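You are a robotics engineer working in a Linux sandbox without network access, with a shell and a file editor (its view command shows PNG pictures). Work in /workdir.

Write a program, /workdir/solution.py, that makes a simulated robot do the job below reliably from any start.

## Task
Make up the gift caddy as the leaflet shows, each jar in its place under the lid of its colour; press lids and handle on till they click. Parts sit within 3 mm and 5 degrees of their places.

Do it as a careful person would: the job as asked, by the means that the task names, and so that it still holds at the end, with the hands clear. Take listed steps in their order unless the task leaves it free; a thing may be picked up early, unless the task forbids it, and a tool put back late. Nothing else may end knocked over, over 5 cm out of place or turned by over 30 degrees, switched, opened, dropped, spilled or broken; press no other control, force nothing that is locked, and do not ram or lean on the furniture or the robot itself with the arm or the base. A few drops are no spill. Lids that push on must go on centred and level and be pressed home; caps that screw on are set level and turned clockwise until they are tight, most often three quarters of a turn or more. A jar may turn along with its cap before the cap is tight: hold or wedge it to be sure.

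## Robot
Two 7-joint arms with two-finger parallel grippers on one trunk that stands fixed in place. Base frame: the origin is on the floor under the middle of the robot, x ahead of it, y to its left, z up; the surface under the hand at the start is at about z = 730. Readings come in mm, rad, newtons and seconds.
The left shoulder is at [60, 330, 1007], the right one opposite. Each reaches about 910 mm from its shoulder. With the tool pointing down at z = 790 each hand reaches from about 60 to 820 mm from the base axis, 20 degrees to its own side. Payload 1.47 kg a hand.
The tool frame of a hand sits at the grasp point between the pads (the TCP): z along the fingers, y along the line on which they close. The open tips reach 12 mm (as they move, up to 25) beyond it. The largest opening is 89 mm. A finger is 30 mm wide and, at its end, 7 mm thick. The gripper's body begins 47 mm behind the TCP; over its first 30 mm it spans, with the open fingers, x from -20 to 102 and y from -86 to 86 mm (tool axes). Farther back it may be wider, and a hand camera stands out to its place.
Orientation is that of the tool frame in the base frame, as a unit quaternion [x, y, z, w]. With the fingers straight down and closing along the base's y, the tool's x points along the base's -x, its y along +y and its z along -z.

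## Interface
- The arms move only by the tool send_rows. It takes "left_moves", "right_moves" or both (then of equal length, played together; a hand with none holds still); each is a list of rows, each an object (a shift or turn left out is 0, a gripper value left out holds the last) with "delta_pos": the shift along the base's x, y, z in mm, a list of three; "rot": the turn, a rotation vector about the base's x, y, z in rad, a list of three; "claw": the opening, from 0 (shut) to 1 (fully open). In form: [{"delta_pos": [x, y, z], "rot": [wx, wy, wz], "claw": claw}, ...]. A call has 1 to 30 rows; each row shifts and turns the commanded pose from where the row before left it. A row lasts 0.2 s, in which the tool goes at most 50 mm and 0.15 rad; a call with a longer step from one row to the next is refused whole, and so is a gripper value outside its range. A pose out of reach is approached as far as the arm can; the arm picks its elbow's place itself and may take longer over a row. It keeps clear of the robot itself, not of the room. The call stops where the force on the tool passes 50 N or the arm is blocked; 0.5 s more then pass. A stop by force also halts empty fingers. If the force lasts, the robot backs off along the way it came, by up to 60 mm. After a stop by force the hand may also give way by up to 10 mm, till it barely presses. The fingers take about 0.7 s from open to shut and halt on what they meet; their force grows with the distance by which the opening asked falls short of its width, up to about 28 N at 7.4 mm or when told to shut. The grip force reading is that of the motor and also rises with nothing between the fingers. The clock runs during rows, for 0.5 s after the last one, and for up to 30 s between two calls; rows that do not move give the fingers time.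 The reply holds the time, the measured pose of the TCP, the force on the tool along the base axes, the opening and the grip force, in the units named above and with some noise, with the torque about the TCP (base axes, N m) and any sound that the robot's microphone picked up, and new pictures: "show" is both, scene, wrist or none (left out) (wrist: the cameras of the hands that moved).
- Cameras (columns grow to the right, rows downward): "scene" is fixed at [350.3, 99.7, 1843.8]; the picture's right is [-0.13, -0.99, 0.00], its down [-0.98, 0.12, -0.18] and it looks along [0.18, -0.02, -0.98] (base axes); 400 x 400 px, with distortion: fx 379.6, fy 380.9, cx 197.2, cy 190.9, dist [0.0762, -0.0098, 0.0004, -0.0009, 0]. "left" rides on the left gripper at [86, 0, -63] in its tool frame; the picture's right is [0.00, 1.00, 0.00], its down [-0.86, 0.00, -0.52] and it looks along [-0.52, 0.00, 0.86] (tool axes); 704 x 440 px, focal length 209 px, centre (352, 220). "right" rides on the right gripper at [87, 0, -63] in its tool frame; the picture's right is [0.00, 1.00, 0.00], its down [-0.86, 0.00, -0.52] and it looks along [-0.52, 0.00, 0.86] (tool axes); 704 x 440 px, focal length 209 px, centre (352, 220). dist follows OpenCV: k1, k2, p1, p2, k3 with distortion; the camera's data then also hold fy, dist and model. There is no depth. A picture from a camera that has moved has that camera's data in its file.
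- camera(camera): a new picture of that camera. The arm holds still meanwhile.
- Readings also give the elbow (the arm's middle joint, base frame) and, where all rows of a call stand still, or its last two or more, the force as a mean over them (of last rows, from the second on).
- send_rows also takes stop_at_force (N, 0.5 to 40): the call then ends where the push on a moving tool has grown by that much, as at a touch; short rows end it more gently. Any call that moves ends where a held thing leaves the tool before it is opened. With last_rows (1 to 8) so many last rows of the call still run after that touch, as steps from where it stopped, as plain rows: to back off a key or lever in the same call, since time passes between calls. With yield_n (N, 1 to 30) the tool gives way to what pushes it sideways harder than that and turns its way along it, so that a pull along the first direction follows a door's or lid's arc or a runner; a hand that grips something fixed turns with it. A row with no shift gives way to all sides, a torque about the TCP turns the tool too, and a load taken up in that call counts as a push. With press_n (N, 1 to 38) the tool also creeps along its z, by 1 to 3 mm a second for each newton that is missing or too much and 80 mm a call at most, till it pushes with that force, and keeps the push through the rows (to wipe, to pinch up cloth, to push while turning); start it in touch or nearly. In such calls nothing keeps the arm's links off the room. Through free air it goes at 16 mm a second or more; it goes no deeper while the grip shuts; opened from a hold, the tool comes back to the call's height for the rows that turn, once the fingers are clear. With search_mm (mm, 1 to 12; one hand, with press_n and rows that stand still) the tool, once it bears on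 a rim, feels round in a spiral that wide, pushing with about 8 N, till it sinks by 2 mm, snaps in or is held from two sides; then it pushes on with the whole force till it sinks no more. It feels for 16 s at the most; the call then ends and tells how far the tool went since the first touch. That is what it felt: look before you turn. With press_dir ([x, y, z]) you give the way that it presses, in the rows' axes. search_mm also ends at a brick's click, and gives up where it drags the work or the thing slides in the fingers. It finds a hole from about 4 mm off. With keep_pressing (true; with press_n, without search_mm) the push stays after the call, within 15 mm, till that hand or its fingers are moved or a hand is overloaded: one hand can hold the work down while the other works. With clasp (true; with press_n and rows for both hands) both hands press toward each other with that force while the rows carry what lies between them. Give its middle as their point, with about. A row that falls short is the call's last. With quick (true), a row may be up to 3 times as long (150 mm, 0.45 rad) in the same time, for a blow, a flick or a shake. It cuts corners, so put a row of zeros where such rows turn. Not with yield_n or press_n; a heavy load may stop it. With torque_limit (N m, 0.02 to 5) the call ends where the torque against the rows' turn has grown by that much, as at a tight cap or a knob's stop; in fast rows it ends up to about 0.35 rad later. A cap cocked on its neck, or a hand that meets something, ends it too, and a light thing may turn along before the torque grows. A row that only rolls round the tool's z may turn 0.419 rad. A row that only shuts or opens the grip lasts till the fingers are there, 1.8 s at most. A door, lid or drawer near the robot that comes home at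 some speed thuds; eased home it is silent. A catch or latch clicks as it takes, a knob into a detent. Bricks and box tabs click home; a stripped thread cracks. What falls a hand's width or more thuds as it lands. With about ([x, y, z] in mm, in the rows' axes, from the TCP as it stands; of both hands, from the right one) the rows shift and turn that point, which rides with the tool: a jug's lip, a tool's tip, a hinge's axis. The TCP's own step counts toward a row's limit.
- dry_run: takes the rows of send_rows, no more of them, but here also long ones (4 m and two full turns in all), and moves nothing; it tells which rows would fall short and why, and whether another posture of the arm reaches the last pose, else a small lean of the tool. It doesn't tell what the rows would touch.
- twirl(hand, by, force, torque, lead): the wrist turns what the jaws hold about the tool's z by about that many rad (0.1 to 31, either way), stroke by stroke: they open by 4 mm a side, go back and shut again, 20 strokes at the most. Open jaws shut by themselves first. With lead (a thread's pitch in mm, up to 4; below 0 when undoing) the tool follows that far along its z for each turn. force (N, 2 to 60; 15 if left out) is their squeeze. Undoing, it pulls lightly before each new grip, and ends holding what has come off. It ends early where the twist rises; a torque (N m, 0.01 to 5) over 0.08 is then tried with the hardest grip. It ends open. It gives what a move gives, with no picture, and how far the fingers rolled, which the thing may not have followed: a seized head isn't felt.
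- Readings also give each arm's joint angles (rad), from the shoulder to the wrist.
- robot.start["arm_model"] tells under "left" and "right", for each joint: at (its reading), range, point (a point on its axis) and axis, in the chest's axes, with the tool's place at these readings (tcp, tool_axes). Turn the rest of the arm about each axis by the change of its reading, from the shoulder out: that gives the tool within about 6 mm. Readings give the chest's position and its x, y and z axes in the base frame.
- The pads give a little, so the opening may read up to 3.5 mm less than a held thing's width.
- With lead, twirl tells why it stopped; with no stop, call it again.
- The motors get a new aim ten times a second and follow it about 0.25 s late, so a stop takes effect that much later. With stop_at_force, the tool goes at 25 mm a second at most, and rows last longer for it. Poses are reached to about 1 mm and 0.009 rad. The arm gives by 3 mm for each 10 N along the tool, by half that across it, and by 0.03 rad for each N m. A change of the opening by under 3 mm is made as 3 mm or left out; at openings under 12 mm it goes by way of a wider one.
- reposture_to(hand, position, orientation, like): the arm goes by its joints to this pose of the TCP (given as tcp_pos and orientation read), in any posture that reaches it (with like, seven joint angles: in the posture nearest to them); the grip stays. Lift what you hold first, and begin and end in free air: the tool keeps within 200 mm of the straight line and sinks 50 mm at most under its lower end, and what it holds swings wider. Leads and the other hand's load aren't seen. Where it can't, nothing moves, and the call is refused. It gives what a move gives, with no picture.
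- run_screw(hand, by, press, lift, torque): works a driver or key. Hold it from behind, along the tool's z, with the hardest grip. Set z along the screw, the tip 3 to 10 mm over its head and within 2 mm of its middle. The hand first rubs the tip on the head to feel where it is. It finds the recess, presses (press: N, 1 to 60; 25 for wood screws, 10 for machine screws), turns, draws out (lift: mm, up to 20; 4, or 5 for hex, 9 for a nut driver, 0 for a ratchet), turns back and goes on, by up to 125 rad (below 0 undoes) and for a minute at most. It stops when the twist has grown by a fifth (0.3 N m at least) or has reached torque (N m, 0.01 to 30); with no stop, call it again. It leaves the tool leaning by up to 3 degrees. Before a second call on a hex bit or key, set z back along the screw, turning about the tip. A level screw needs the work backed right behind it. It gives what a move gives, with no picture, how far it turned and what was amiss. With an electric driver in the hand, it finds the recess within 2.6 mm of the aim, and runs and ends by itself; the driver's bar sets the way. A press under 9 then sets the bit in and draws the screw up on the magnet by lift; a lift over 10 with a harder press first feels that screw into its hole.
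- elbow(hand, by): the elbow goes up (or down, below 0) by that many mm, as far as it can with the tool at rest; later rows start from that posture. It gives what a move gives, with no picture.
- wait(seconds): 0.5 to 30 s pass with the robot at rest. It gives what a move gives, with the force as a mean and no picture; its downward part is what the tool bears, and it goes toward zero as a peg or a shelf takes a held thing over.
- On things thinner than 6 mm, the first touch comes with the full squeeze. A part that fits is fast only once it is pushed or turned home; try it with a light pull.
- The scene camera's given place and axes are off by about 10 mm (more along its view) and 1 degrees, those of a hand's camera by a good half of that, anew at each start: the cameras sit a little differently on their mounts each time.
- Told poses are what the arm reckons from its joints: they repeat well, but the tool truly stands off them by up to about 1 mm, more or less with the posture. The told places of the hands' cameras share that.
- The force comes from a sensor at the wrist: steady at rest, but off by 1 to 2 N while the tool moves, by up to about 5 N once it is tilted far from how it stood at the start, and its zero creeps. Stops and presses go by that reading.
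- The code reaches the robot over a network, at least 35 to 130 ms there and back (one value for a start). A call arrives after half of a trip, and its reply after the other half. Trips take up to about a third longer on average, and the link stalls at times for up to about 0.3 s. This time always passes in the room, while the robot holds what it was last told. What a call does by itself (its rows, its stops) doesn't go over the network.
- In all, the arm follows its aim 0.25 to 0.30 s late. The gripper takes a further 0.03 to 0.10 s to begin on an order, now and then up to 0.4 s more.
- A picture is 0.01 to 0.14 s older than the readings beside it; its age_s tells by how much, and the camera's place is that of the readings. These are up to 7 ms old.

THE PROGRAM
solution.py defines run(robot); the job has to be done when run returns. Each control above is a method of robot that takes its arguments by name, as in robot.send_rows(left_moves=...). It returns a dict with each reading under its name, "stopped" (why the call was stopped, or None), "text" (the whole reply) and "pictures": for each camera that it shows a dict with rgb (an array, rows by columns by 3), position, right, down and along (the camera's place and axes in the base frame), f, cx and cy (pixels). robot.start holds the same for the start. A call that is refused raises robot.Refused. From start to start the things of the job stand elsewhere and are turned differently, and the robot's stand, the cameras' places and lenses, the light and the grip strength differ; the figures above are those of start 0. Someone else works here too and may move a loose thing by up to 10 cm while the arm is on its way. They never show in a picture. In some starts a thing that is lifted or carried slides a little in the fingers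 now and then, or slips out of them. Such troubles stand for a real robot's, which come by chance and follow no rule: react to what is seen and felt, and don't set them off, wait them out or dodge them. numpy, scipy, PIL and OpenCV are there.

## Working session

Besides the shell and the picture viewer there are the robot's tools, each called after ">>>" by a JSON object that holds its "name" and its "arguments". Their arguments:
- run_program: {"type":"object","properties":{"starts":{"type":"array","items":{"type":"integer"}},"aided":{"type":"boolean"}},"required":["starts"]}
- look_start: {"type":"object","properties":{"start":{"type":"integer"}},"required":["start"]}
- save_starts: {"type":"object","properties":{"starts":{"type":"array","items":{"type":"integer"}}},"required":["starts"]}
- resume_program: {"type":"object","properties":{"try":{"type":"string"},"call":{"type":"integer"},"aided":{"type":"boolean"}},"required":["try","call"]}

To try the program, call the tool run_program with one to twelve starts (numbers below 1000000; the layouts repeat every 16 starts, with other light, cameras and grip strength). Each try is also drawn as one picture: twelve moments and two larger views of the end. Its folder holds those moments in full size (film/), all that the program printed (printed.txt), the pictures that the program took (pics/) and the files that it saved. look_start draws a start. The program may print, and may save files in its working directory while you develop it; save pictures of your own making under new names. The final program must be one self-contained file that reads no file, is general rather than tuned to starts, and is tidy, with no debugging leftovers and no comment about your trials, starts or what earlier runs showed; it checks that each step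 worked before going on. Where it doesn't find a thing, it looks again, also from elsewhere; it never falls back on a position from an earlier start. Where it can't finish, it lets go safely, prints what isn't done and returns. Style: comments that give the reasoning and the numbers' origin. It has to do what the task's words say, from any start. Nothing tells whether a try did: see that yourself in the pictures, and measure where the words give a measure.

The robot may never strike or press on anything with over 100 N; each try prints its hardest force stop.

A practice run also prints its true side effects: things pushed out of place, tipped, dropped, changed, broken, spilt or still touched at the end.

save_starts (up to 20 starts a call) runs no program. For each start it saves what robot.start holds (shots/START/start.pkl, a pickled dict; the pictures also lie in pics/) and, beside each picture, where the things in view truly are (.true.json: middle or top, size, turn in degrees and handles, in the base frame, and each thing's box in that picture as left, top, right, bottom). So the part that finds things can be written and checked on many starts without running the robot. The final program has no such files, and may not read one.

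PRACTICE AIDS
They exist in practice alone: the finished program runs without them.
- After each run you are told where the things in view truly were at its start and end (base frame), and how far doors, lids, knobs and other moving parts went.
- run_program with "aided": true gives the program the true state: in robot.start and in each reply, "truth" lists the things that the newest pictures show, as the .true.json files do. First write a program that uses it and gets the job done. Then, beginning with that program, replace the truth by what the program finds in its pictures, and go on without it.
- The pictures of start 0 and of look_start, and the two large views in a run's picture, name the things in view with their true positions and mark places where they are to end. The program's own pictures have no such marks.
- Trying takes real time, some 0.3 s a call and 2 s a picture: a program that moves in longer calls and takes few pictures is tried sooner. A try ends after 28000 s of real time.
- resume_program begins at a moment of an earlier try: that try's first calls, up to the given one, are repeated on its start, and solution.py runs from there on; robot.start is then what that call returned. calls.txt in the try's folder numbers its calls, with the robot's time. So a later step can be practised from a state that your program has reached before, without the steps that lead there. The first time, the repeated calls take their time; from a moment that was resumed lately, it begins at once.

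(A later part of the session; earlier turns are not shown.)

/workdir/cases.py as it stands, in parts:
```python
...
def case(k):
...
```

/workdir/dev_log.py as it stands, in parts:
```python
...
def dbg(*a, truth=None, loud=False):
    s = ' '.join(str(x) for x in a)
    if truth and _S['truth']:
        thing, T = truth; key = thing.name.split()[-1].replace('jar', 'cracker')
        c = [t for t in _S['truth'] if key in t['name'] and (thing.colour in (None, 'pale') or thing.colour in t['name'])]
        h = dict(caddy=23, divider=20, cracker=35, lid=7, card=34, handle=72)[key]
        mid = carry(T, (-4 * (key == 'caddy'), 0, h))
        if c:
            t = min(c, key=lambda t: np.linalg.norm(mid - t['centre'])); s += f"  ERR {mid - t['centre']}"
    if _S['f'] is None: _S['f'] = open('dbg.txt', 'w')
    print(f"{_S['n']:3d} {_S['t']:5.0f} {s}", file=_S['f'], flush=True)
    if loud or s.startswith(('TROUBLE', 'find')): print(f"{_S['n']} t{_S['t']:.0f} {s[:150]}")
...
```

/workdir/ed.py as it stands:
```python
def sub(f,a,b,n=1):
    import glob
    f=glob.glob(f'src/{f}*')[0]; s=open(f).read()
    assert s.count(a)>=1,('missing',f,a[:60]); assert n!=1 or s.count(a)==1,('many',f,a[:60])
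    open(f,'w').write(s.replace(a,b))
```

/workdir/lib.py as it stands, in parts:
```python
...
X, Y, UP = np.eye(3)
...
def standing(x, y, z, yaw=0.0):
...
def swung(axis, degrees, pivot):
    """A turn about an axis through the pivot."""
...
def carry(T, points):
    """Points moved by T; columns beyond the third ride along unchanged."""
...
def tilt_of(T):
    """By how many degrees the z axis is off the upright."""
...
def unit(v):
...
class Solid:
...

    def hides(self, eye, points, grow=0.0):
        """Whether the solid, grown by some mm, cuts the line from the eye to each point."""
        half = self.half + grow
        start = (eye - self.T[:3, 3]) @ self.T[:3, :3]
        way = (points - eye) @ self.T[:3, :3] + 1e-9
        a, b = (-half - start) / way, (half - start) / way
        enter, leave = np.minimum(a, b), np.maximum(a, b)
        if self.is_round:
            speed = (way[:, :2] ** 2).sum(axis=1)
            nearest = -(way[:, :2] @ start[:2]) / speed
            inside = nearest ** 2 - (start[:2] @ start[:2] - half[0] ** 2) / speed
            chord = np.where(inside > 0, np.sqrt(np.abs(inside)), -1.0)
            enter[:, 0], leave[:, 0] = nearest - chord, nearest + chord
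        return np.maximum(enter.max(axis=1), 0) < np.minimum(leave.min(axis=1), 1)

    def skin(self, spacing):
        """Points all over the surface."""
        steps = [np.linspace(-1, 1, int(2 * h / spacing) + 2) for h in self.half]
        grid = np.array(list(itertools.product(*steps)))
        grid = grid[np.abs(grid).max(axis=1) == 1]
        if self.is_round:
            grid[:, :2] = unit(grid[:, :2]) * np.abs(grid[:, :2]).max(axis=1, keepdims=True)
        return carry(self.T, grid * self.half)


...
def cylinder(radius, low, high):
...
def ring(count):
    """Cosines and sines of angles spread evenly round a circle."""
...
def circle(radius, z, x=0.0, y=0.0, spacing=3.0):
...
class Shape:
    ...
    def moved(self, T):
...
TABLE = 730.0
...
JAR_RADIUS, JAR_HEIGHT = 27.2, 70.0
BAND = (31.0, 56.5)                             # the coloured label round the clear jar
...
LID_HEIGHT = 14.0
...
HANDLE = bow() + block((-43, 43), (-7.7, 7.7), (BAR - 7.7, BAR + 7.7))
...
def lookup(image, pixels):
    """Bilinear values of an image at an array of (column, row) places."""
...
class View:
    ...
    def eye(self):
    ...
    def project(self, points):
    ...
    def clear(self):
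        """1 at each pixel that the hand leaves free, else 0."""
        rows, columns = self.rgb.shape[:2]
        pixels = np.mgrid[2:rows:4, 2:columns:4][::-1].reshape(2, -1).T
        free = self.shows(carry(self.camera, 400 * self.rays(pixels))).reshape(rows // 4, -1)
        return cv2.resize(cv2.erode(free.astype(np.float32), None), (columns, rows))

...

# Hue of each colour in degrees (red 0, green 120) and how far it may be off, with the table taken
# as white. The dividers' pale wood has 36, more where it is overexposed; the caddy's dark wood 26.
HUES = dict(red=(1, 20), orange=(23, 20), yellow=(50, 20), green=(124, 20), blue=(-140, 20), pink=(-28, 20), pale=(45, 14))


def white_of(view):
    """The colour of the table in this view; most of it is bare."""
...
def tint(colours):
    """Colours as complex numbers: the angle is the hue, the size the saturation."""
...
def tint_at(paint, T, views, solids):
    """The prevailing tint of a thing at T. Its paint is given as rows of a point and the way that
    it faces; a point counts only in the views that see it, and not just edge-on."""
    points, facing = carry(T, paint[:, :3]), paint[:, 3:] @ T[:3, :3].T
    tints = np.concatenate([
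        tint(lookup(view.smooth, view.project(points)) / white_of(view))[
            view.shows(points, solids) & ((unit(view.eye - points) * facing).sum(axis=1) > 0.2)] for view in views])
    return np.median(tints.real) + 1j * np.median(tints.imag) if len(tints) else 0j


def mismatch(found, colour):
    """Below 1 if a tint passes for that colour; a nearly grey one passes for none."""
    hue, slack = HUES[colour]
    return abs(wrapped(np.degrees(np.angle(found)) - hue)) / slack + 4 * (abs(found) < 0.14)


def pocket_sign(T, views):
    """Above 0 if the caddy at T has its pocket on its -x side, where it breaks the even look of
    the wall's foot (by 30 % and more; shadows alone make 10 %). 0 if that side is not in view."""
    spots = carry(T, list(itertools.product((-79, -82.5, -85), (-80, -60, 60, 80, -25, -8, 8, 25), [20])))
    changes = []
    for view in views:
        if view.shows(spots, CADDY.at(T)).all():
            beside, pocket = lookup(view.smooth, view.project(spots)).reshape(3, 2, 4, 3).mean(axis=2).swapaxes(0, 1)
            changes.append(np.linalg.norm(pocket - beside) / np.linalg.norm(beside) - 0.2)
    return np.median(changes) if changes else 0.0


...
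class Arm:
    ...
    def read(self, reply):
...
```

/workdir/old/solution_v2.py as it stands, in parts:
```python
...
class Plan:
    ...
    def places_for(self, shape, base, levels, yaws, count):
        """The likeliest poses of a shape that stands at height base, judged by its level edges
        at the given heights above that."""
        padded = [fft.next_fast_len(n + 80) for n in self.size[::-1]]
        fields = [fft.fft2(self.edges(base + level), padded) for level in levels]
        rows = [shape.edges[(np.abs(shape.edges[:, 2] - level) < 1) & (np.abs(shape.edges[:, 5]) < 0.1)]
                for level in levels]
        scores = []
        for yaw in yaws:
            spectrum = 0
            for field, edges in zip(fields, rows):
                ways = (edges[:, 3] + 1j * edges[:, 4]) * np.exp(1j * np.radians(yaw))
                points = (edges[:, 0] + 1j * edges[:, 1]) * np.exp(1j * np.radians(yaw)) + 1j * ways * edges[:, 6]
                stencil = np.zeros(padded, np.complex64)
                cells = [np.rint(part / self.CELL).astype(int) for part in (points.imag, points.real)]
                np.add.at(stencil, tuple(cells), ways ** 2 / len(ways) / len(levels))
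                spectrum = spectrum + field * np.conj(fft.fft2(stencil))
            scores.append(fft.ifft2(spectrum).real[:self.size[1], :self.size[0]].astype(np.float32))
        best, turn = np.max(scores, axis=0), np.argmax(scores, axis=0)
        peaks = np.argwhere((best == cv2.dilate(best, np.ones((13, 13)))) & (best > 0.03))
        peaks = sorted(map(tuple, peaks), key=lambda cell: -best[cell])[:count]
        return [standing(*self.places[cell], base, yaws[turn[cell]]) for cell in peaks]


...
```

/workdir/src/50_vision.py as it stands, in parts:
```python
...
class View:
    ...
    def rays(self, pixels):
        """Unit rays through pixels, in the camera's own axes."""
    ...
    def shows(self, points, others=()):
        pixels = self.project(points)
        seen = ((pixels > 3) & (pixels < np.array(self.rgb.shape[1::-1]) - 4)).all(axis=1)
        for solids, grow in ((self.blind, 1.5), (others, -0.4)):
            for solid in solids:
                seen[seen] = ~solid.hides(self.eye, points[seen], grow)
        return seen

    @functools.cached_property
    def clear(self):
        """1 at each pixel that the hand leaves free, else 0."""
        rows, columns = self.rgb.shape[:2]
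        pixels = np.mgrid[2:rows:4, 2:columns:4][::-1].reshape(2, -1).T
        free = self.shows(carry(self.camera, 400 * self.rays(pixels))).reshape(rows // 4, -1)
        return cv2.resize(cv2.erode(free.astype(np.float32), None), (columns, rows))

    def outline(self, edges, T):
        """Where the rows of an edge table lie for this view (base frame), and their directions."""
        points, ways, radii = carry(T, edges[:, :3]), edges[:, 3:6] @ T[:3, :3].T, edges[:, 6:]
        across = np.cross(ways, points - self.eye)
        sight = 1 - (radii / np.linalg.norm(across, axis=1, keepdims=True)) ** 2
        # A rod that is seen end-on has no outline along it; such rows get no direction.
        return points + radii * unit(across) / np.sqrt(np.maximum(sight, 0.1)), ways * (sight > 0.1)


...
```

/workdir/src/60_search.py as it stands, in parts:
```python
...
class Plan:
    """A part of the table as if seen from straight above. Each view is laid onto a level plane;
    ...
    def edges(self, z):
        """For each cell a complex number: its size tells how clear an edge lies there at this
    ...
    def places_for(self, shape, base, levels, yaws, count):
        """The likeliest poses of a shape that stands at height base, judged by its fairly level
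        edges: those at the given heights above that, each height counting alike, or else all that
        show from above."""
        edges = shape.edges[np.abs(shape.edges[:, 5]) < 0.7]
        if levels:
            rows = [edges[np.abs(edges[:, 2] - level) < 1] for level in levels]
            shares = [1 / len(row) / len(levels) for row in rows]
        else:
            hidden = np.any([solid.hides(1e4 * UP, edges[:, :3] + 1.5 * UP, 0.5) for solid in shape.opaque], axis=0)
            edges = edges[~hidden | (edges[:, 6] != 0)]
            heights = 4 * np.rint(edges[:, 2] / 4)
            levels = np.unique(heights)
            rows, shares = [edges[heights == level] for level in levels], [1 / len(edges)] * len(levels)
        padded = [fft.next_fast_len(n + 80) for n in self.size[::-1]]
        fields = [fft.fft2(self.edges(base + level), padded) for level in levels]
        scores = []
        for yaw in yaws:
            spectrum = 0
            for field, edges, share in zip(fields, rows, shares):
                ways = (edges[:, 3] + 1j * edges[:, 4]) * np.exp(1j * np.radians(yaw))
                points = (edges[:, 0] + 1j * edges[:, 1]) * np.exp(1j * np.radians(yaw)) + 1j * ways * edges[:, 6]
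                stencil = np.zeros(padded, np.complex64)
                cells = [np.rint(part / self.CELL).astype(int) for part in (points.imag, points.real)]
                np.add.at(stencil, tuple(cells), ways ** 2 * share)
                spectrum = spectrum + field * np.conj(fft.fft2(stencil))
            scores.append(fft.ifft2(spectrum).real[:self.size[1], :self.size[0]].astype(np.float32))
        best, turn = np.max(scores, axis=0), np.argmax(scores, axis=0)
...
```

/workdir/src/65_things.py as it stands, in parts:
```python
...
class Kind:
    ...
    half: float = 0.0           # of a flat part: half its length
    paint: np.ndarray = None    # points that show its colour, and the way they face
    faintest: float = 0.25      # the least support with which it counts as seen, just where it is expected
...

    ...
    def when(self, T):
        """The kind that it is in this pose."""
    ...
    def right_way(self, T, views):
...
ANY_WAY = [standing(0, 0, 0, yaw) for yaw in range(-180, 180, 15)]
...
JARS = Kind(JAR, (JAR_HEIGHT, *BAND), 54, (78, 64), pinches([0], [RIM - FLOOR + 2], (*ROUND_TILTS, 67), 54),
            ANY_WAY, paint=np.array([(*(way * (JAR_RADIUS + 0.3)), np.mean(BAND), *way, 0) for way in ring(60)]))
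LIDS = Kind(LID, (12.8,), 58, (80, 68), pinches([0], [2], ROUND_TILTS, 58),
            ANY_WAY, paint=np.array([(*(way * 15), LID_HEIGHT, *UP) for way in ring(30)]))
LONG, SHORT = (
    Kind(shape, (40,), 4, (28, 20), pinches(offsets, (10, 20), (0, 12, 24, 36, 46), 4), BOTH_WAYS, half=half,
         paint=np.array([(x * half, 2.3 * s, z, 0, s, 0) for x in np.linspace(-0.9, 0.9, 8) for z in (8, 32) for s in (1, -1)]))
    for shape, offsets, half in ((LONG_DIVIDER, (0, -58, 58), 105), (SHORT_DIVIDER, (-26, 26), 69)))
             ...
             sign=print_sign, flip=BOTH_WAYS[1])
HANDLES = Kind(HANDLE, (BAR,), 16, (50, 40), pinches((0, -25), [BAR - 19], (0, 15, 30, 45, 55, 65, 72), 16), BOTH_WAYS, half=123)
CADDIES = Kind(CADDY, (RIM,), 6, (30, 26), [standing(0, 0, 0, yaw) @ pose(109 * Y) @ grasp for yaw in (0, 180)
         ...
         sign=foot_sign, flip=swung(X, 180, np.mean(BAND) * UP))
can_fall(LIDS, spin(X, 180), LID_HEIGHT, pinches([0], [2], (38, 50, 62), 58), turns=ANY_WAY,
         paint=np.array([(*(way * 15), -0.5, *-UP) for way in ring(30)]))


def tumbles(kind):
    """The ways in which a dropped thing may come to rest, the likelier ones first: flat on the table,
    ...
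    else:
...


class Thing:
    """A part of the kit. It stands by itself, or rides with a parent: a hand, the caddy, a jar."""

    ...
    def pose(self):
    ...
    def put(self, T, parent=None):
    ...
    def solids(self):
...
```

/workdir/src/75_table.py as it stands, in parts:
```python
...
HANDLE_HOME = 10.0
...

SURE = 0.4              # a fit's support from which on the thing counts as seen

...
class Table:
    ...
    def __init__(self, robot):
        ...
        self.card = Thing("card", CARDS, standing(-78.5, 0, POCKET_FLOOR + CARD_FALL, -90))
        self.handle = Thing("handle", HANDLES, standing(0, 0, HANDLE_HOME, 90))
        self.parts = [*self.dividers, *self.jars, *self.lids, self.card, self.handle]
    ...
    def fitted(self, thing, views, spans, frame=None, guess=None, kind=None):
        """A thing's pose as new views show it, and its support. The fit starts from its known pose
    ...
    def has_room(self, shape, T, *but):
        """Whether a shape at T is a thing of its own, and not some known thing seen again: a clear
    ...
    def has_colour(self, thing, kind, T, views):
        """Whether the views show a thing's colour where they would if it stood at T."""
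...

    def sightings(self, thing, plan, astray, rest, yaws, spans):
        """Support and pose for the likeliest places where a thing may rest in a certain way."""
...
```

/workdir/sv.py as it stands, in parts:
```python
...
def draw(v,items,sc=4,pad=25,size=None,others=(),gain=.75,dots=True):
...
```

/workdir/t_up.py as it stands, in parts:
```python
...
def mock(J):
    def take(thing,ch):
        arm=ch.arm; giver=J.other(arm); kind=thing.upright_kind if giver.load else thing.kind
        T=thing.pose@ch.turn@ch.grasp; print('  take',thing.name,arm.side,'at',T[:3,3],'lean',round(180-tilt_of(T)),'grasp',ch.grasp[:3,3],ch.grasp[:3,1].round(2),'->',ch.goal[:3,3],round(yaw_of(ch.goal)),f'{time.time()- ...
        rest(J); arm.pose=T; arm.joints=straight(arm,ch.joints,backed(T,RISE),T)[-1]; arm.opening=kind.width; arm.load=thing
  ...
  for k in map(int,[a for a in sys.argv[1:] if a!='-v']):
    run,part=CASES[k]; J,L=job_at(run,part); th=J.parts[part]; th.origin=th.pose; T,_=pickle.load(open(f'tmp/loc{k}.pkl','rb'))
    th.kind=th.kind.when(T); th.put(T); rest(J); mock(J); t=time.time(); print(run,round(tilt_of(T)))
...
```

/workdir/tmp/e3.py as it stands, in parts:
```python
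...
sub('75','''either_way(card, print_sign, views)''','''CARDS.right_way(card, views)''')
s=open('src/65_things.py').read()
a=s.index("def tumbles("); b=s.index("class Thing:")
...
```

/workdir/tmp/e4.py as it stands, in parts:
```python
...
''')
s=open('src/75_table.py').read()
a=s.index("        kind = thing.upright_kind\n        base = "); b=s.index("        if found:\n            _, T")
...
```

View /workdir/v/a.png

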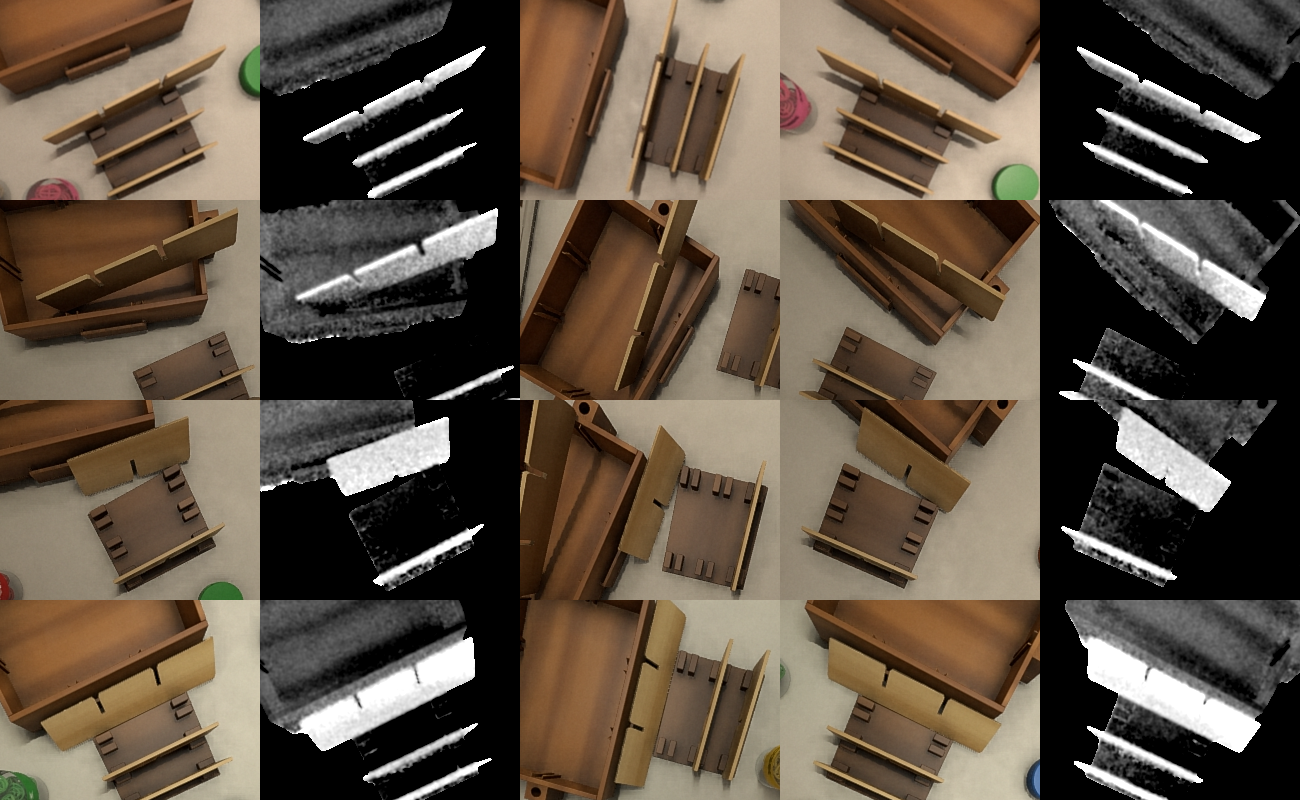

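```bash
cd /workdir && cp -r src old/src_021 && cat > tmp/e5.py <<'E'
from ed import sub
sub('30','''    def skin(self, spacing):
        """Points all over the surface."""
        steps = [np.linspace(-1, 1, int(2 * h / spacing) + 2) for h in self.half]
        grid = np.array(list(itertools.product(*steps)))
        grid = grid[np.abs(grid).max(axis=1) == 1]
        if self.is_round:
            grid[:, :2] = unit(grid[:, :2]) * np.abs(grid[:, :2]).max(axis=1, keepdims=True)
        return carry(self.T, grid * self.half)
''','''    def stretched(self, points):
        """Points of the cube from -1 to 1, taken to their places on the solid."""
        if self.is_round:
            points = np.c_[unit(points[:, :2]) * np.abs(points[:, :2]).max(axis=1, keepdims=True), points[:, 2]]
        return carry(self.T, points * self.half)

    def skin(self, spacing):
        """Points all over the surface, its edges included."""
        grid = np.array(list(itertools.product(*[np.linspace(-1, 1, int(2 * h / spacing) + 2) for h in self.half])))
        return self.stretched(grid[np.abs(grid).max(axis=1) == 1])

    def coat(self, spacing, axes=(0, 1, 2)):
        """The faces across the given axes, in patches: rows of a patch's middle and of the way
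        that it faces, which is as long as its area."""
        rows = []
        for axis, sign in itertools.product(axes, (1, -1)):
            counts = np.where(np.arange(3) == axis, 1, np.ceil(2 * self.half / spacing)).astype(int)
            cells = (2 * np.array(list(np.ndindex(*counts))) + 1) / counts - 1
            cells[:, axis] = sign
            facing = unit(cells * ((1, 1, 0) if self.is_round and axis < 2 else np.arange(3) == axis))
            area = np.prod(2 * self.half / counts) / (2 * self.half[axis]) * (np.pi / 4 if self.is_round else 1)
            rows.append(np.c_[self.stretched(cells), area * facing @ self.T[:3, :3].T])
        return np.vstack(rows)
''')
sub('62','''# Hue of each colour in degrees (red 0, green 120) and how far it may be off, with the table taken
# as white. The dividers' pale wood has 36, more where it is overexposed; the caddy's dark wood 26.
HUES = dict(red=(1, 20), orange=(23, 20), yellow=(50, 20), green=(124, 20), blue=(-140, 20), pink=(-28, 20), pale=(45, 14))
''','''# For each colour, with the table taken as white: its hue in degrees (red 0, green 120), how far that
# may be off, and the saturation that sets it apart from the wood. The dividers' pale wood has a hue
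# of 36, more where it is overexposed; the caddy's dark wood has 26.
COLOURS = dict(red=(1, 20, 0.4), orange=(23, 20, 0.6), yellow=(50, 20, 0.55), green=(124, 20, 0.2),
               blue=(-140, 20, 0.2), pink=(-28, 20, 0.2), pale=(50, 18, 0.13))
''')
sub('62','''    hue, slack = HUES[colour]
''','''    hue, slack, _ = COLOURS[colour]
''')
sub('62','''    points, facing = carry(T, paint[:, :3]), paint[:, 3:] @ T[:3, :3].T
''','''    points, facing = carry(T, paint[:, :3]), unit(paint[:, 3:]) @ T[:3, :3].T
''')
sub('62','''    """The prevailing tint of a thing at T. Its paint is given as rows of a point and the way that
    it faces; a point counts only in the views that see it, and not just edge-on."""''','''    """The prevailing tint of a thing's paint at T; a patch counts only in the views that see it,
    and not just edge-on."""''')
sub('62','''def pocket_sign(''','''def colour_votes(view, colour, known):
    """For each pixel 1 if it has the colour and -1 if not, but 0 where the hand is in the way or
    the colour may be that of a known thing (given by its points)."""
    tints = tint(cv2.GaussianBlur(view.smooth, (0, 0), 0.6) / white_of(view))
    has = (mismatch(tints, colour) < 1) & (np.abs(tints) > COLOURS[colour][2])
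    unexplained = np.ones(has.shape, np.float32)
    for points in known:
        cv2.fillConvexPoly(unexplained, cv2.convexHull(view.project(points).clip(-2000, 2000).astype(np.int32)), 0)
    return np.where(has, cv2.erode(unexplained, None), -1) * view.clear


def poses_by_colour(paint, views, votes, low, high):
    """Poses over a part of the table in which a thing's paint covers the most pixels that vote for
    it, and the fewest others. Random poses climb by random steps, at first on blurred votes; the
    steps shrink, and the worse poses drop out."""
    rng, middle = np.random.default_rng(0), paint[:, :3].mean(axis=0)

    def rated(places, turns, blur):
        points, facing = (np.einsum("nij,kj->nki", turns.as_matrix(), rows) for rows in (paint[:, :3] - middle, paint[:, 3:]))
        places[:, 2] = np.maximum(places[:, 2], TABLE - points[..., 2].min(axis=1))
        points, total = points + places[:, None], 0
        for view, vote in zip(views, votes):
            sight = view.eye - points
            seen = (facing * sight).sum(axis=2).clip(0) / (sight ** 2).sum(axis=2) ** 1.5
            total += (seen * lookup(cv2.GaussianBlur(vote, (0, 0), blur) * view.clear, view.project(points))).sum(axis=1)
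        return total

    spots = rng.uniform((*low, TABLE), (*high, TABLE + 100), (int(np.prod(np.subtract(high, low))), 3))
    likely = sum(lookup(vote.clip(0), view.project(spots)) for view, vote in zip(views, votes))
    places, turns = spots[np.argsort(-likely)[:4000]], Rotation.random(4000, rng)
    keep = np.argsort(-rated(places, turns, 4))
    for count, reach in zip(np.geomspace(150, 12, 18).astype(int), np.geomspace(16, 1, 18)):
        tries = np.repeat(keep[:count], 32)
        steps = rng.normal(size=(6, len(tries))) * reach * rng.random(len(tries)) * (np.arange(len(tries)) % 32 > 0)
        places = places[tries] + steps[:3].T
        turns = turns[tries] * Rotation.from_rotvec(steps[3:].T / (paint[:, :3].std(axis=0) @ (1 - np.eye(3)) + 15))
        scores = rated(places, turns, 0.5 + reach / 5).reshape(count, -1)
        keep = (32 * np.arange(count) + scores.argmax(axis=1))[np.argsort(-scores.max(axis=1))]
    return [pose(places[i] - turns[i].apply(middle), turns[i].as_matrix()) for i in keep]


def pocket_sign(''')
sub('50','''        return cv2.resize(cv2.erode(free.astype(np.float32), None), (columns, rows))''','''        return np.pad(cv2.resize(cv2.erode(free.astype(np.float32), None), (columns, rows))[1:-1, 1:-1], 1)''')
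sub('50','"""1 at each pixel that the hand leaves free, else 0."""','"""1 at each pixel that the hand leaves free; 0 at the others and round the border."""')
s=open('src/65_things.py').read()
a=s.index('def tumbles(kind):'); b=s.index('class Thing:')
s=s[:a]+s[b:]
open('src/65_things.py','w').write(s)
sub('65',"paint=np.array([(*(way * (JAR_RADIUS + 0.3)), np.mean(BAND), *way, 0) for way in ring(60)]))","paint=cylinder(JAR_RADIUS + 0.3, *BAND).coat(9, (0, 1)))")
sub('65',"paint=np.array([(*(way * 15), LID_HEIGHT, *UP) for way in ring(30)]))","paint=cylinder(28.5, 0, LID_HEIGHT).coat(12))")
sub('65',"""paint=np.array([(x * half, 2.3 * s, z, 0, s, 0) for x in np.linspace(-0.9, 0.9, 8) for z in (8, 32) for s in (1, -1)]))""","paint=shape.solids[0].coat(14))")
sub('65',""", turns=ANY_WAY,
         paint=np.array([(*(way * 15), -0.5, *-UP) for way in ring(30)]))""",", turns=ANY_WAY)")
sub('65',"# points that show its colour, and the way they face","# the patches that show its colour")
sub('65',"BOTH_WAYS, half=123)","BOTH_WAYS, half=123,\n               paint=np.vstack([solid.coat(24) for solid in HANDLE.solids]))")
sub('75','standing(0, 0, HANDLE_HOME, 90))','standing(0, 0, HANDLE_HOME, 90), "red")')
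# places_for only by levels again
s=open('src/60_search.py').read()
a=s.index('        """The likeliest poses of a shape that stands'); b=s.index('        padded =')
s=s[:a]+'''        """The likeliest poses of a shape that stands at height base, judged by its level edges at
        the given heights above that; each height counts alike."""
        rows = [shape.edges[(np.abs(shape.edges[:, 2] - level) < 1) & (np.abs(shape.edges[:, 5]) < 0.7)] for level in levels]
'''+s[b:]
open('src/60_search.py','w').write(s)
sub('60','for field, edges, share in zip(fields, rows, shares):','for field, edges in zip(fields, rows):')
sub('60','ways ** 2 * share)','ways ** 2 / len(edges) / len(levels))')
s=open('src/75_table.py').read()
a=s.index('    def sightings(')
s=s[:a]+'''    def guesses(self, thing, plan):
        """Poses where a thing may be, each with the spans of its fit and a handicap. First come those
        in which it stands as before. Then, by its colour, come any in which it may have fallen; these
        fits are free to tilt, and so have to be the better to count."""
        kind = thing.upright_kind
        if thing.kind.is_round or not thing.colour:
            base = (thing.pose if thing.origin is None else thing.origin)[2, 3]
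            for T in plan.places_for(kind.shape, base, kind.levels, (0,) if kind.is_round else range(0, 180, 3), 40):
                yield T, dict(x=6, y=6, yaw=4), 0
        if thing.colour:
            # The crackers in the jars are as pale as the dividers.
            known = [carry(part.pose, part.kind.shape.skin[:, :3]) for part in self.parts if part is not thing
                     and (part.colour == thing.colour or thing in self.dividers and part in self.jars)]
            votes = [colour_votes(view, thing.colour, known) for view in plan.views]
            for T in poses_by_colour(kind.paint, plan.views, votes, plan.corner, plan.places[-1, -1]):
                for way in (T, T @ swung(X, 180, kind.paint[:, :3].mean(axis=0))):
                    yield way, TUMBLING, 0.08

    def locate(self, thing, plan, *astray):
        """Finds a thing in a plan, and tells whether it did."""
        def possible(T):
            kind = thing.upright_kind.when(T)
            return ((not thing.colour or self.has_colour(thing, kind, T, plan.views))
                    and self.has_room(kind.shape, T, thing, *astray))

        best, found = SURE - 0.08, None
        for T, spans, handicap in self.guesses(thing, plan):
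            if handicap and best > SURE + 0.2 and tilt_of(found) == 0:
                break
            if possible(T):
                kind = thing.upright_kind.when(T)
                for _ in range(2):
                    T, support = self.fitted(thing, plan.views, spans, self.middle_of(kind, T), T, kind)
                dbg("  candidate", thing.name, T[:3, 3], T[:3, 2], round(support, 2), truth=(thing, T))
                if support > max(SURE, best + handicap) and possible(T):
                    best, found = support - handicap, kind.right_way(T, plan.views)
        if found is not None:
            thing.kind = thing.upright_kind.when(found)
            thing.put(found)
        return found is not None

    def middle_of(self, kind, T):
        return T @ pose(kind.shape.edges[:, :3].mean(axis=0))
'''
open('src/75_table.py','w').write(s)
sub('75','''SURE = 0.4 ''','''TUMBLING = dict(x=4, y=4, z=4, roll=8, pitch=4, yaw=4)      # the spans of a fit in all freedoms
SURE = 0.4 ''')
E
PYTHONPATH=. python tmp/e5.py; sed -i "s/(thing.colour in (None, 'pale') or/(thing.colour in (None, 'pale') or key == 'handle' or/" dev_log.py; python build.py; cat > t_loc.py <<'E'
from cases import *
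import time,sys
LOG=[]
lib.dbg=lambda *a,**k: LOG.append(' '.join(map(str,a)))
ims=[]
for k in map(int,sys.argv[1:]):
    J,V,th,c=case(k); last=th.pose[:3,3]; part=J.parts.index(th)
    plan=Plan(V,last[:2]-250,last[:2]+250); LOG.clear(); t=time.time()
    if k==3: J.locate(J.lids[3],plan,th); LOG.clear()
    ok=J.locate(th,plan); mid=carry(th.pose,(20 if part<3 else 35 if part<9 else 7 if part<15 else 72)*UP)
    print(k,ok,f'{time.time()-t:.0f}s',mid-c,round(tilt_of(th.pose)),len(LOG),' '.join([l.split()[-1][1:] for l in LOG]),flush=True)
    ims+=[draw(v,[(th.kind.shape,th.pose)],size=300) for v in (V*2)[:3]]
    pickle.dump(th.pose,open(f'tmp/loc{k}.pkl','wb'))
grid(ims,3,'a'+sys.argv[1])
E
(python t_loc.py 0 2 3 5 6 7 > tmp/a.txt 2>&1 & python t_loc.py 1 4 8 9 10 11 12 > tmp/b.txt 2>&1; wait); cat tmp/a.txt tmp/b.txt
```

```text
0 True 10s [ 0.5  0.2 -0.4] 88 24 .48 .53 .49 .54 .49 .53 .49 .59 .46 .51 .54 .6 .47 .52 .73 .67 .56 .47 .53 .47 .53 .58 .54 .49
2 True 8s [-0.7  0.7 -2.7] 87 24 .72 .74 .73 .77 .73 .78 .76 .74 .76 .76 .75 .77 .77 .75 .72 .76 .77 .73 .77 .74 .74 .77 .75 .73
3 True 21s [-1.6  2.2  0.9] 92 27 .11 .17 .16 .68 .66 .67 .68 .66 .65 .71 .71 .68 .68 .69 .7 .71 .7 .67 .71 .67 .67 .67 .67 .64 .72 .66 .67
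5 False 12s [ -4.5   1.4 -12. ] 0 24 .29 .27 .36 .36 .25 .24 .39 .39 .37 .36 .36 .38 .11 .12 .36 .37 .25 .24 .17 .16 .14 .14 .35 .36
6 True 15s [-2.8  0.6  2.7] 12 24 .74 .78 .74 .77 .47 .63 .64 .65 .38 .39 .78 .73 .43 .42 .59 .6 .35 .4 .4 .39 .36 .38 .45 .53
7 False 11s [-101.  -16.  -26.] 0 24 .26 .27 .23 .27 .22 .26 .21 .26 .28 .29 .25 .22 .22 .25 .29 .3 .29 .3 .21 .22 .21 .21 .27 .23
1 True 10s [-1.4  0.4 -0.2] 92 24 .84 .75 .75 .83 .84 .76 .84 .75 .76 .84 .76 .84 .82 .75 .76 .84 .76 .84 .84 .76 .76 .84 .82 .74
4 True 8s [-0.2  1.6  9.8] 89 24 .48 .41 .45 .4 .4 .47 .45 .4 .49 .41 .4 .49 .42 .47 .5 .44 .49 .42 .43 .5 .49 .43 .44 .44
8 True 11s [-5.2  1.   4.4] 58 24 .55 .56 .67 .64 .63 .67 .67 .64 .66 .62 .62 .66 .5 .51 .52 .53 .48 .58 .52 .54 .64 .6 .63 .61
9 True 14s [-0.2 -0.8  2.2] 59 24 .59 .66 .66 .55 .53 .46 .58 .66 .69 .56 .58 .65 .74 .58 .61 .67 .69 .56 .72 .6 .58 .69 .67 .57
10 True 15s [11.  -0.3  3.5] 31 24 .6 .61 .9 .83 .62 .52 .82 .83 .57 .55 .79 .78 .64 .58 .51 .47 .48 .67 .43 .41 .43 .42 .44 .44
11 True 10s [-0.1 -0.2  0.5] 90 24 .48 .49 .73 .67 .68 .76 .73 .68 .72 .74 .72 .67 .47 .49 .47 .44 .44 .64 .68 .73 .49 .54 .69 .61
12 True 9s [-1.3 -0.2  2.9] 103 24 .49 .45 .51 .48 .45 .48 .5 .59 .52 .61 .45 .47 .53 .67 .45 .5 .53 .56 .48 .52 .53 .49 .47 .53
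```

```bash
cd /workdir && cat > tmp/e5.py <<'E'
from ed import sub
sub('30','''    def hides(self, eye, points, grow=0.0):
        """Whether the solid, grown by some mm, cuts the line from the eye to each point."""
''','''    def entry(self, eye, points, grow=0.0):
        """After what share of the way from the eye to each point the solid, grown by some mm, is
        met; 1 if it isn't."""
''')
sub('30','''        return np.maximum(enter.max(axis=1), 0) < np.minimum(leave.min(axis=1), 1)
''','''        enter = enter.max(axis=1).clip(0, 1)
        return np.where(enter < leave.min(axis=1), enter, 1)

    def hides(self, eye, points, grow=0.0):
        return self.entry(eye, points, grow) < 1
''')
s=open('src/50_vision.py').read()
a=s.index('    @functools.cached_property\n    def clear'); b=s.index('    def outline(')
s=s[:a]+'''    def depths(self, solids):
        """How far each pixel sees until it meets one of the solids; 2 m at the most."""
        rows, columns = self.rgb.shape[:2]
        ends = carry(self.camera, 2000 * self.rays(np.mgrid[2:rows:4, 2:columns:4][::-1].reshape(2, -1).T))
        depths = 2000 * np.min([solid.entry(self.eye, ends, 1.5) for solid in solids], axis=0).astype(np.float32)
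        return cv2.resize(cv2.erode(depths.reshape(rows // 4, -1), None), (columns, rows), interpolation=cv2.INTER_NEAREST)

    @functools.cached_property
    def clear(self):
        """1 at each pixel that the hand leaves free; 0 at the others and round the border."""
        return np.pad(self.depths(self.blind)[1:-1, 1:-1] == 2000, 1).astype(np.float32)

'''+s[b:]
open('src/50_vision.py','w').write(s)
s=open('src/62_reading.py').read()
a=s.index('def colour_votes('); b=s.index('def pocket_sign(')
s=s[:a]+'''class Silhouette:
    """Tells where a thing of one colour lies, however it has fallen: where its paint covers the most
    pixels of that colour in the views, and the fewest others. What known solids hide doesn't count,
    nor does the colour where it may be that of another thing (each given by its points)."""

    def __init__(self, paint, colour, views, solids, alike):
        self.middle = paint[:, :3].mean(axis=0)
        self.rng, self.views, self.maps = np.random.default_rng(0), views, []
        self.paint = self.rng.permutation(paint - (*self.middle, 0, 0, 0)).astype(np.float32)
        for view in views:
            tints = tint(cv2.GaussianBlur(view.smooth, (0, 0), 0.6) / white_of(view))
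            has = (mismatch(tints, colour) < 1) & (np.abs(tints) > COLOURS[colour][2])
            own = np.ones(has.shape, np.float32)
            for points in alike:
                cv2.fillConvexPoly(own, cv2.convexHull(view.project(points).clip(-2000, 2000).astype(np.int32)), 0)
            self.maps.append(np.dstack([has * cv2.erode(own, None), ~has, view.depths(solids) * view.clear]))

    def covers(self, places, turns, blur=0.5, patches=None):
        """The score of each pose of the thing's middle. On blurred pictures a thin thing would drown
        in its surroundings, so these count the less against it."""
        points, facing = (self.paint[:patches, i:i + 3] @ turns.as_matrix().swapaxes(1, 2) for i in (0, 3))
        places[:, 2] = np.maximum(places[:, 2], TABLE - points[..., 2].min(axis=1))
        points, total = points + places[:, None], 0
        for view, (pro, contra, depths) in zip(self.views, (layers.transpose(2, 0, 1) for layers in self.maps)):
            votes = cv2.GaussianBlur(pro - contra / (1 + blur), (0, 0), blur)
            votes, depths = lookup(np.dstack([votes, depths]), view.project(points)).transpose(2, 0, 1)
            sight = view.eye - points
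            far = np.linalg.norm(sight, axis=2)
            total += (votes * (far < depths + 3) * (facing * sight).sum(axis=2).clip(0) / far ** 3).sum(axis=1)
        return total

    def score(self, T):
        return self.covers(carry(T, [self.middle]), Rotation.from_matrix([T[:3, :3]]))[0]

    def search(self, low, high):
        """The best poses over a part of the table. Random poses climb by random steps, at first on
        blurred pictures and with few patches; the steps shrink, and the worse poses drop out."""
        spots = self.rng.uniform((*low, TABLE), (*high, TABLE + 100), (int(np.prod(np.subtract(high, low))), 3))
        likely = sum(lookup(layers[..., 0] * view.clear, view.project(spots)) for view, layers in zip(self.views, self.maps))
        places, turns = spots[np.argsort(-likely)[:4000]], Rotation.random(4000, self.rng)
        keep, levers = np.argsort(-self.covers(places, turns, 5, 80)), self.paint[:, :3].std(axis=0) @ (1 - np.eye(3))
        for count, reach in zip(np.geomspace(120, 6, 24).astype(int), np.geomspace(20, 2, 24)):
            tries = np.repeat(keep[:count], 32)
            # Each pose also competes as it is.
            steps = self.rng.normal(size=(len(tries), 6)) * reach * self.rng.random((len(tries), 6)) ** 2
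            steps[::32] = 0
            turns = turns[tries]
            places, turns = places[tries] + turns.apply(steps[:, :3]), turns * Rotation.from_rotvec(steps[:, 3:] / levers)
            scores = self.covers(places, turns, reach / 4, 9000 // count).reshape(count, -1)
            keep = (32 * np.arange(count) + scores.argmax(axis=1))[np.argsort(-scores.max(axis=1))]
        return [pose(places[i] - turns[i].apply(self.middle), turns[i].as_matrix()) for i in keep]


'''+s[b:]
open('src/62_reading.py','w').write(s)
sub('65','coat(9, (0, 1))','coat(4, (0, 1))'); sub('65','coat(12)','coat(4)'); sub('65','coat(14)','coat(4)'); sub('65','coat(24)','coat(8)')
s=open('src/75_table.py').read()
a=s.index('    def guesses(')
s=s[:a]+'''    def sightings(self, thing, views, guesses, spans, astray):
        """Support and pose for those guesses at a thing that the views bear out."""
        def possible(T):
            return (not thing.colour or self.has_colour(thing, kind, T, views)) and self.has_room(kind.shape, T, thing, *astray)

        for T in guesses:
            kind = thing.upright_kind.when(T)
            if possible(T):
                for _ in range(2):
                    T, support = self.fitted(thing, views, spans, T @ pose(kind.shape.edges[:, :3].mean(axis=0)), T, kind)
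                dbg("  candidate", thing.name, T[:3, 3], T[:3, 2], round(support, 2), truth=(thing, T))
                if support > SURE and possible(T):
                    yield support, kind.right_way(T, views)

    def standing_still(self, thing, plan, astray):
        """The sightings of a thing that has only been moved."""
        kind, base = thing.upright_kind, (thing.pose if thing.origin is None else thing.origin)[2, 3]
        guesses = plan.places_for(kind.shape, base, kind.levels, (0,) if kind.is_round else range(0, 180, 3), 40)
        return list(self.sightings(thing, plan.views, guesses, dict(x=6, y=6, yaw=4), astray))

    def tumbled(self, thing, plan, astray):
        """The sightings of a thing that may have fallen in any way. Its colour doesn't tell up from
        down. Since these fits are free to tilt, they count a little less, and less still where they
        leave some of the colour uncovered."""
        # The crackers in the jars are as pale as the dividers.
        alike = [carry(part.pose, part.kind.shape.skin[:, :3]) for part in self.parts if part is not thing
                 and (part.colour == thing.colour or thing in self.dividers and part in self.jars)]
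        outline = Silhouette(thing.kind.paint, thing.colour, plan.views, self.solids(thing, *astray), alike)
        guesses = outline.search(plan.corner, plan.places[-1, -1])
        most = max(1e-6, outline.score(guesses[0]))
        guesses += [T @ swung(X, 180, outline.middle) for T in guesses]
        dbg("  scores", [round(outline.score(T) / most, 2) for T in guesses[:6]])
        return [(support - 1.08 + outline.score(T) / most, T)
                for support, T in self.sightings(thing, plan.views, guesses, TUMBLING, astray)]

    def locate(self, thing, plan, *astray):
        """Finds a thing in a plan, and tells whether it did."""
        found = [] if thing in self.dividers else self.standing_still(thing, plan, astray)
        if thing.colour and not any(merit > SURE + 0.15 for merit, _ in found):
            found += self.tumbled(thing, plan, astray)
        dbg("  merits", sorted(round(merit, 2) for merit, _ in found))
        if found:
            T = max(found, key=lambda seen: seen[0])[1]
            thing.kind = thing.upright_kind.when(T)
            thing.put(T)
        return bool(found)
'''
open('src/75_table.py','w').write(s)
E
PYTHONPATH=. python tmp/e5.py; python build.py; sed -i "s/' '.join(\[l.split()\[-1\]\[1:\] for l in LOG\])/' '.join([l.split()[-1][1:] if 'cand' in l else l[8:].replace('np.float64','').replace('0.','.').replace('(','').replace(')','').replace(',','') for l in LOG])/" t_loc.py
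(python t_loc.py 0 2 3 5 6 7 > tmp/a.txt 2>&1 & python t_loc.py 1 4 8 9 10 11 12 > tmp/b.txt 2>&1; wait); cat tmp/a.txt tmp/b.txt
```

```text
0 True 9s [ 0.6  0.2 -0.2] 89 14  [1.0 1.0 1.0 1.0 1.0 1.0] .69 .64 .69 .69 .64 .63 .67 .68 .68 .64 .69 .69  [.35 .35 .36 .37 .4 .41 .41 .41 .41 .42 .52 .53]
2 True 5s [-0.8  0.6 -2.5] 87 14  [1.0 .99 .99 .99 .98 .98] .73 .77 .72 .77 .74 .69 .72 .74 .69 .73 .78 .77  [.58 .6 .62 .63 .63 .64 .64 .64 .66 .67 .67 .68]
3 True 9s [-0.4  1.3  0.8] 89 19 .11 .12 .16 .19 .14  [1.0 .99 .99 .99 .99 .98] .65 .67 .67 .67 .66 .67 .62 .67 .67 .67 .66 .67  [.53 .55 .56 .56 .56 .56 .56 .57 .57 .57 .57 .57]
5 False 8s [ -4.5   1.4 -12. ] 0 14  [1.0 .95 .92 .89 .89 .88] .24 .27 .15 .16 .18 .14 .26 .27 .17 .17 .18 .14  []
6 True 11s [-1.4 -0.4  0.1] 14 14  [1.0 1.0 1.0 .99 .98 .96] .72 .76 .73 .76 .72 .68 .8 .79 .77 .87 .79 .76  [.41 .49 .5 .5 .51 .53 .54 .54 .57 .57 .58 .66]
7 True 10s [-1.5 -0.9 -1.9] 13 14  [1.0 1.0 1.0 .99 .99 .98] .73 .75 .74 .71 .73 .74 .75 .78 .77 .67 .75 .76  [.41 .47 .47 .48 .5 .5 .5 .51 .52 .52 .54 .54]
1 True 9s [-11.5   1.3  35.7] 80 14  [1.0 1.0 1.0 1.0 .99 .99] .47 .46 .48 .48 .47 .47 .48 .46 .48 .48 .49 .47  [.27 .27 .28 .28 .29 .29 .29 .29 .29 .29 .29 .3]
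4 True 6s [-0.2  0.   0.2] 100 14  [1.0 1.0 1.0 1.0 .99 .97] .69 .68 .66 .67 .68 .62 .62 .6 .63 .6 .58 .5  [.38 .42 .44 .45 .46 .47 .49 .51 .51 .52 .52 .53]
8 True 8s [-2.4  0.3  0. ] 50 14  [1.0 1.0 .99 .99 .99 .99] .64 .61 .55 .55 .58 .51 .6 .57 .57 .57 .54 .51  [.4 .4 .41 .43 .44 .44 .45 .45 .46 .46 .46 .48]
9 True 9s [ 0.2 -0.8  2.3] 56 14  [1.0 1.0 .99 .99 .99 .99] .53 .67 .69 .58 .56 .56 .56 .57 .59 .68 .51 .64  [.31 .37 .37 .38 .38 .39 .39 .39 .44 .46 .48 .49]
10 True 10s [7.8 1.3 1.1] 160 14  [1.0 .98 .93 .93 .93 .92] .89 .9 .86 .74 .89 .81 .85 .83 .81 .83 .71 .74  [.31]
11 True 8s [-0.1 -0.2  0.7] 90 14  [1.0 1.0 1.0 1.0 .99 .99] .68 .68 .69 .73 .73 .79 .73 .74 .74 .68 .67 .68  [.56 .56 .57 .57 .57 .58 .62 .62 .63 .63 .63 .68]
12 False 6s [27.5 10.5 14. ] 0 14  [1.0 .98 .97 .97 .97 .94] .23 .2 .24 .25 .17 .14 .22 .19 .2 .18 .18 .14  []
```

```bash
cd /workdir && cat > t_tmp.py <<'E'
from cases import *
ims=[]
for k in (1,5,12,10):
    J,V,th,c=case(k); row=[]
    alike = [carry(part.pose, part.kind.shape.skin[:, :3]) for part in J.parts if part is not th and (part.colour == th.colour or part in J.jars)]
    S=Silhouette(th.kind.paint,th.colour,V,J.solids(th),alike); last=th.pose[:3,3]
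    G=S.search(last[:2]-250,last[:2]+250); print(k,carry(G[0],S.middle),c,tilt_of(G[0]),S.score(G[0])*209**2)
    for j,v in enumerate(V):
        p=v.project(c[None])[0]; x0,y0=int(np.clip(p[0]-110,0,704-220)),int(np.clip(p[1]-80,0,440-160))
        m=S.maps[j]; hid=m[...,2]<np.linalg.norm(v.eye-c)-3
        im=np.dstack([m[...,0]*255,(1-m[...,0]-m[...,1])*255,hid*160]).astype(np.uint8)
        im=cv2.resize(im[y0:y0+160,x0:x0+220],None,fx=2,fy=2,interpolation=cv2.INTER_NEAREST)
        for q in (v.project(carry(G[0],th.kind.shape.edges[:,:3]))-(x0,y0)+.5)*2: cv2.circle(im,tuple(q.astype(int)),0,(255,255,255),-1)
        row.append(im)
    ims.append(np.hstack(row))
cv2.imwrite('v/a.png',np.vstack(ims)[:,:,::-1])
E
python t_tmp.py
```

```text
1 [524.3  81.  779.1] [533.  79. 748.] 92.28837921695253 6750.431045164545
5 [683.6 140.1 854.3] [594.  79. 766.] 106.31633777857063 2666.358194968398
12 [472.3  76.9 777.8] [482.  69. 740.] 101.77635501925515 7321.346674827608
10 [670.4  70.1 783.1] [668.  75. 779.] 13.564897047225607 3181.544306505929
```

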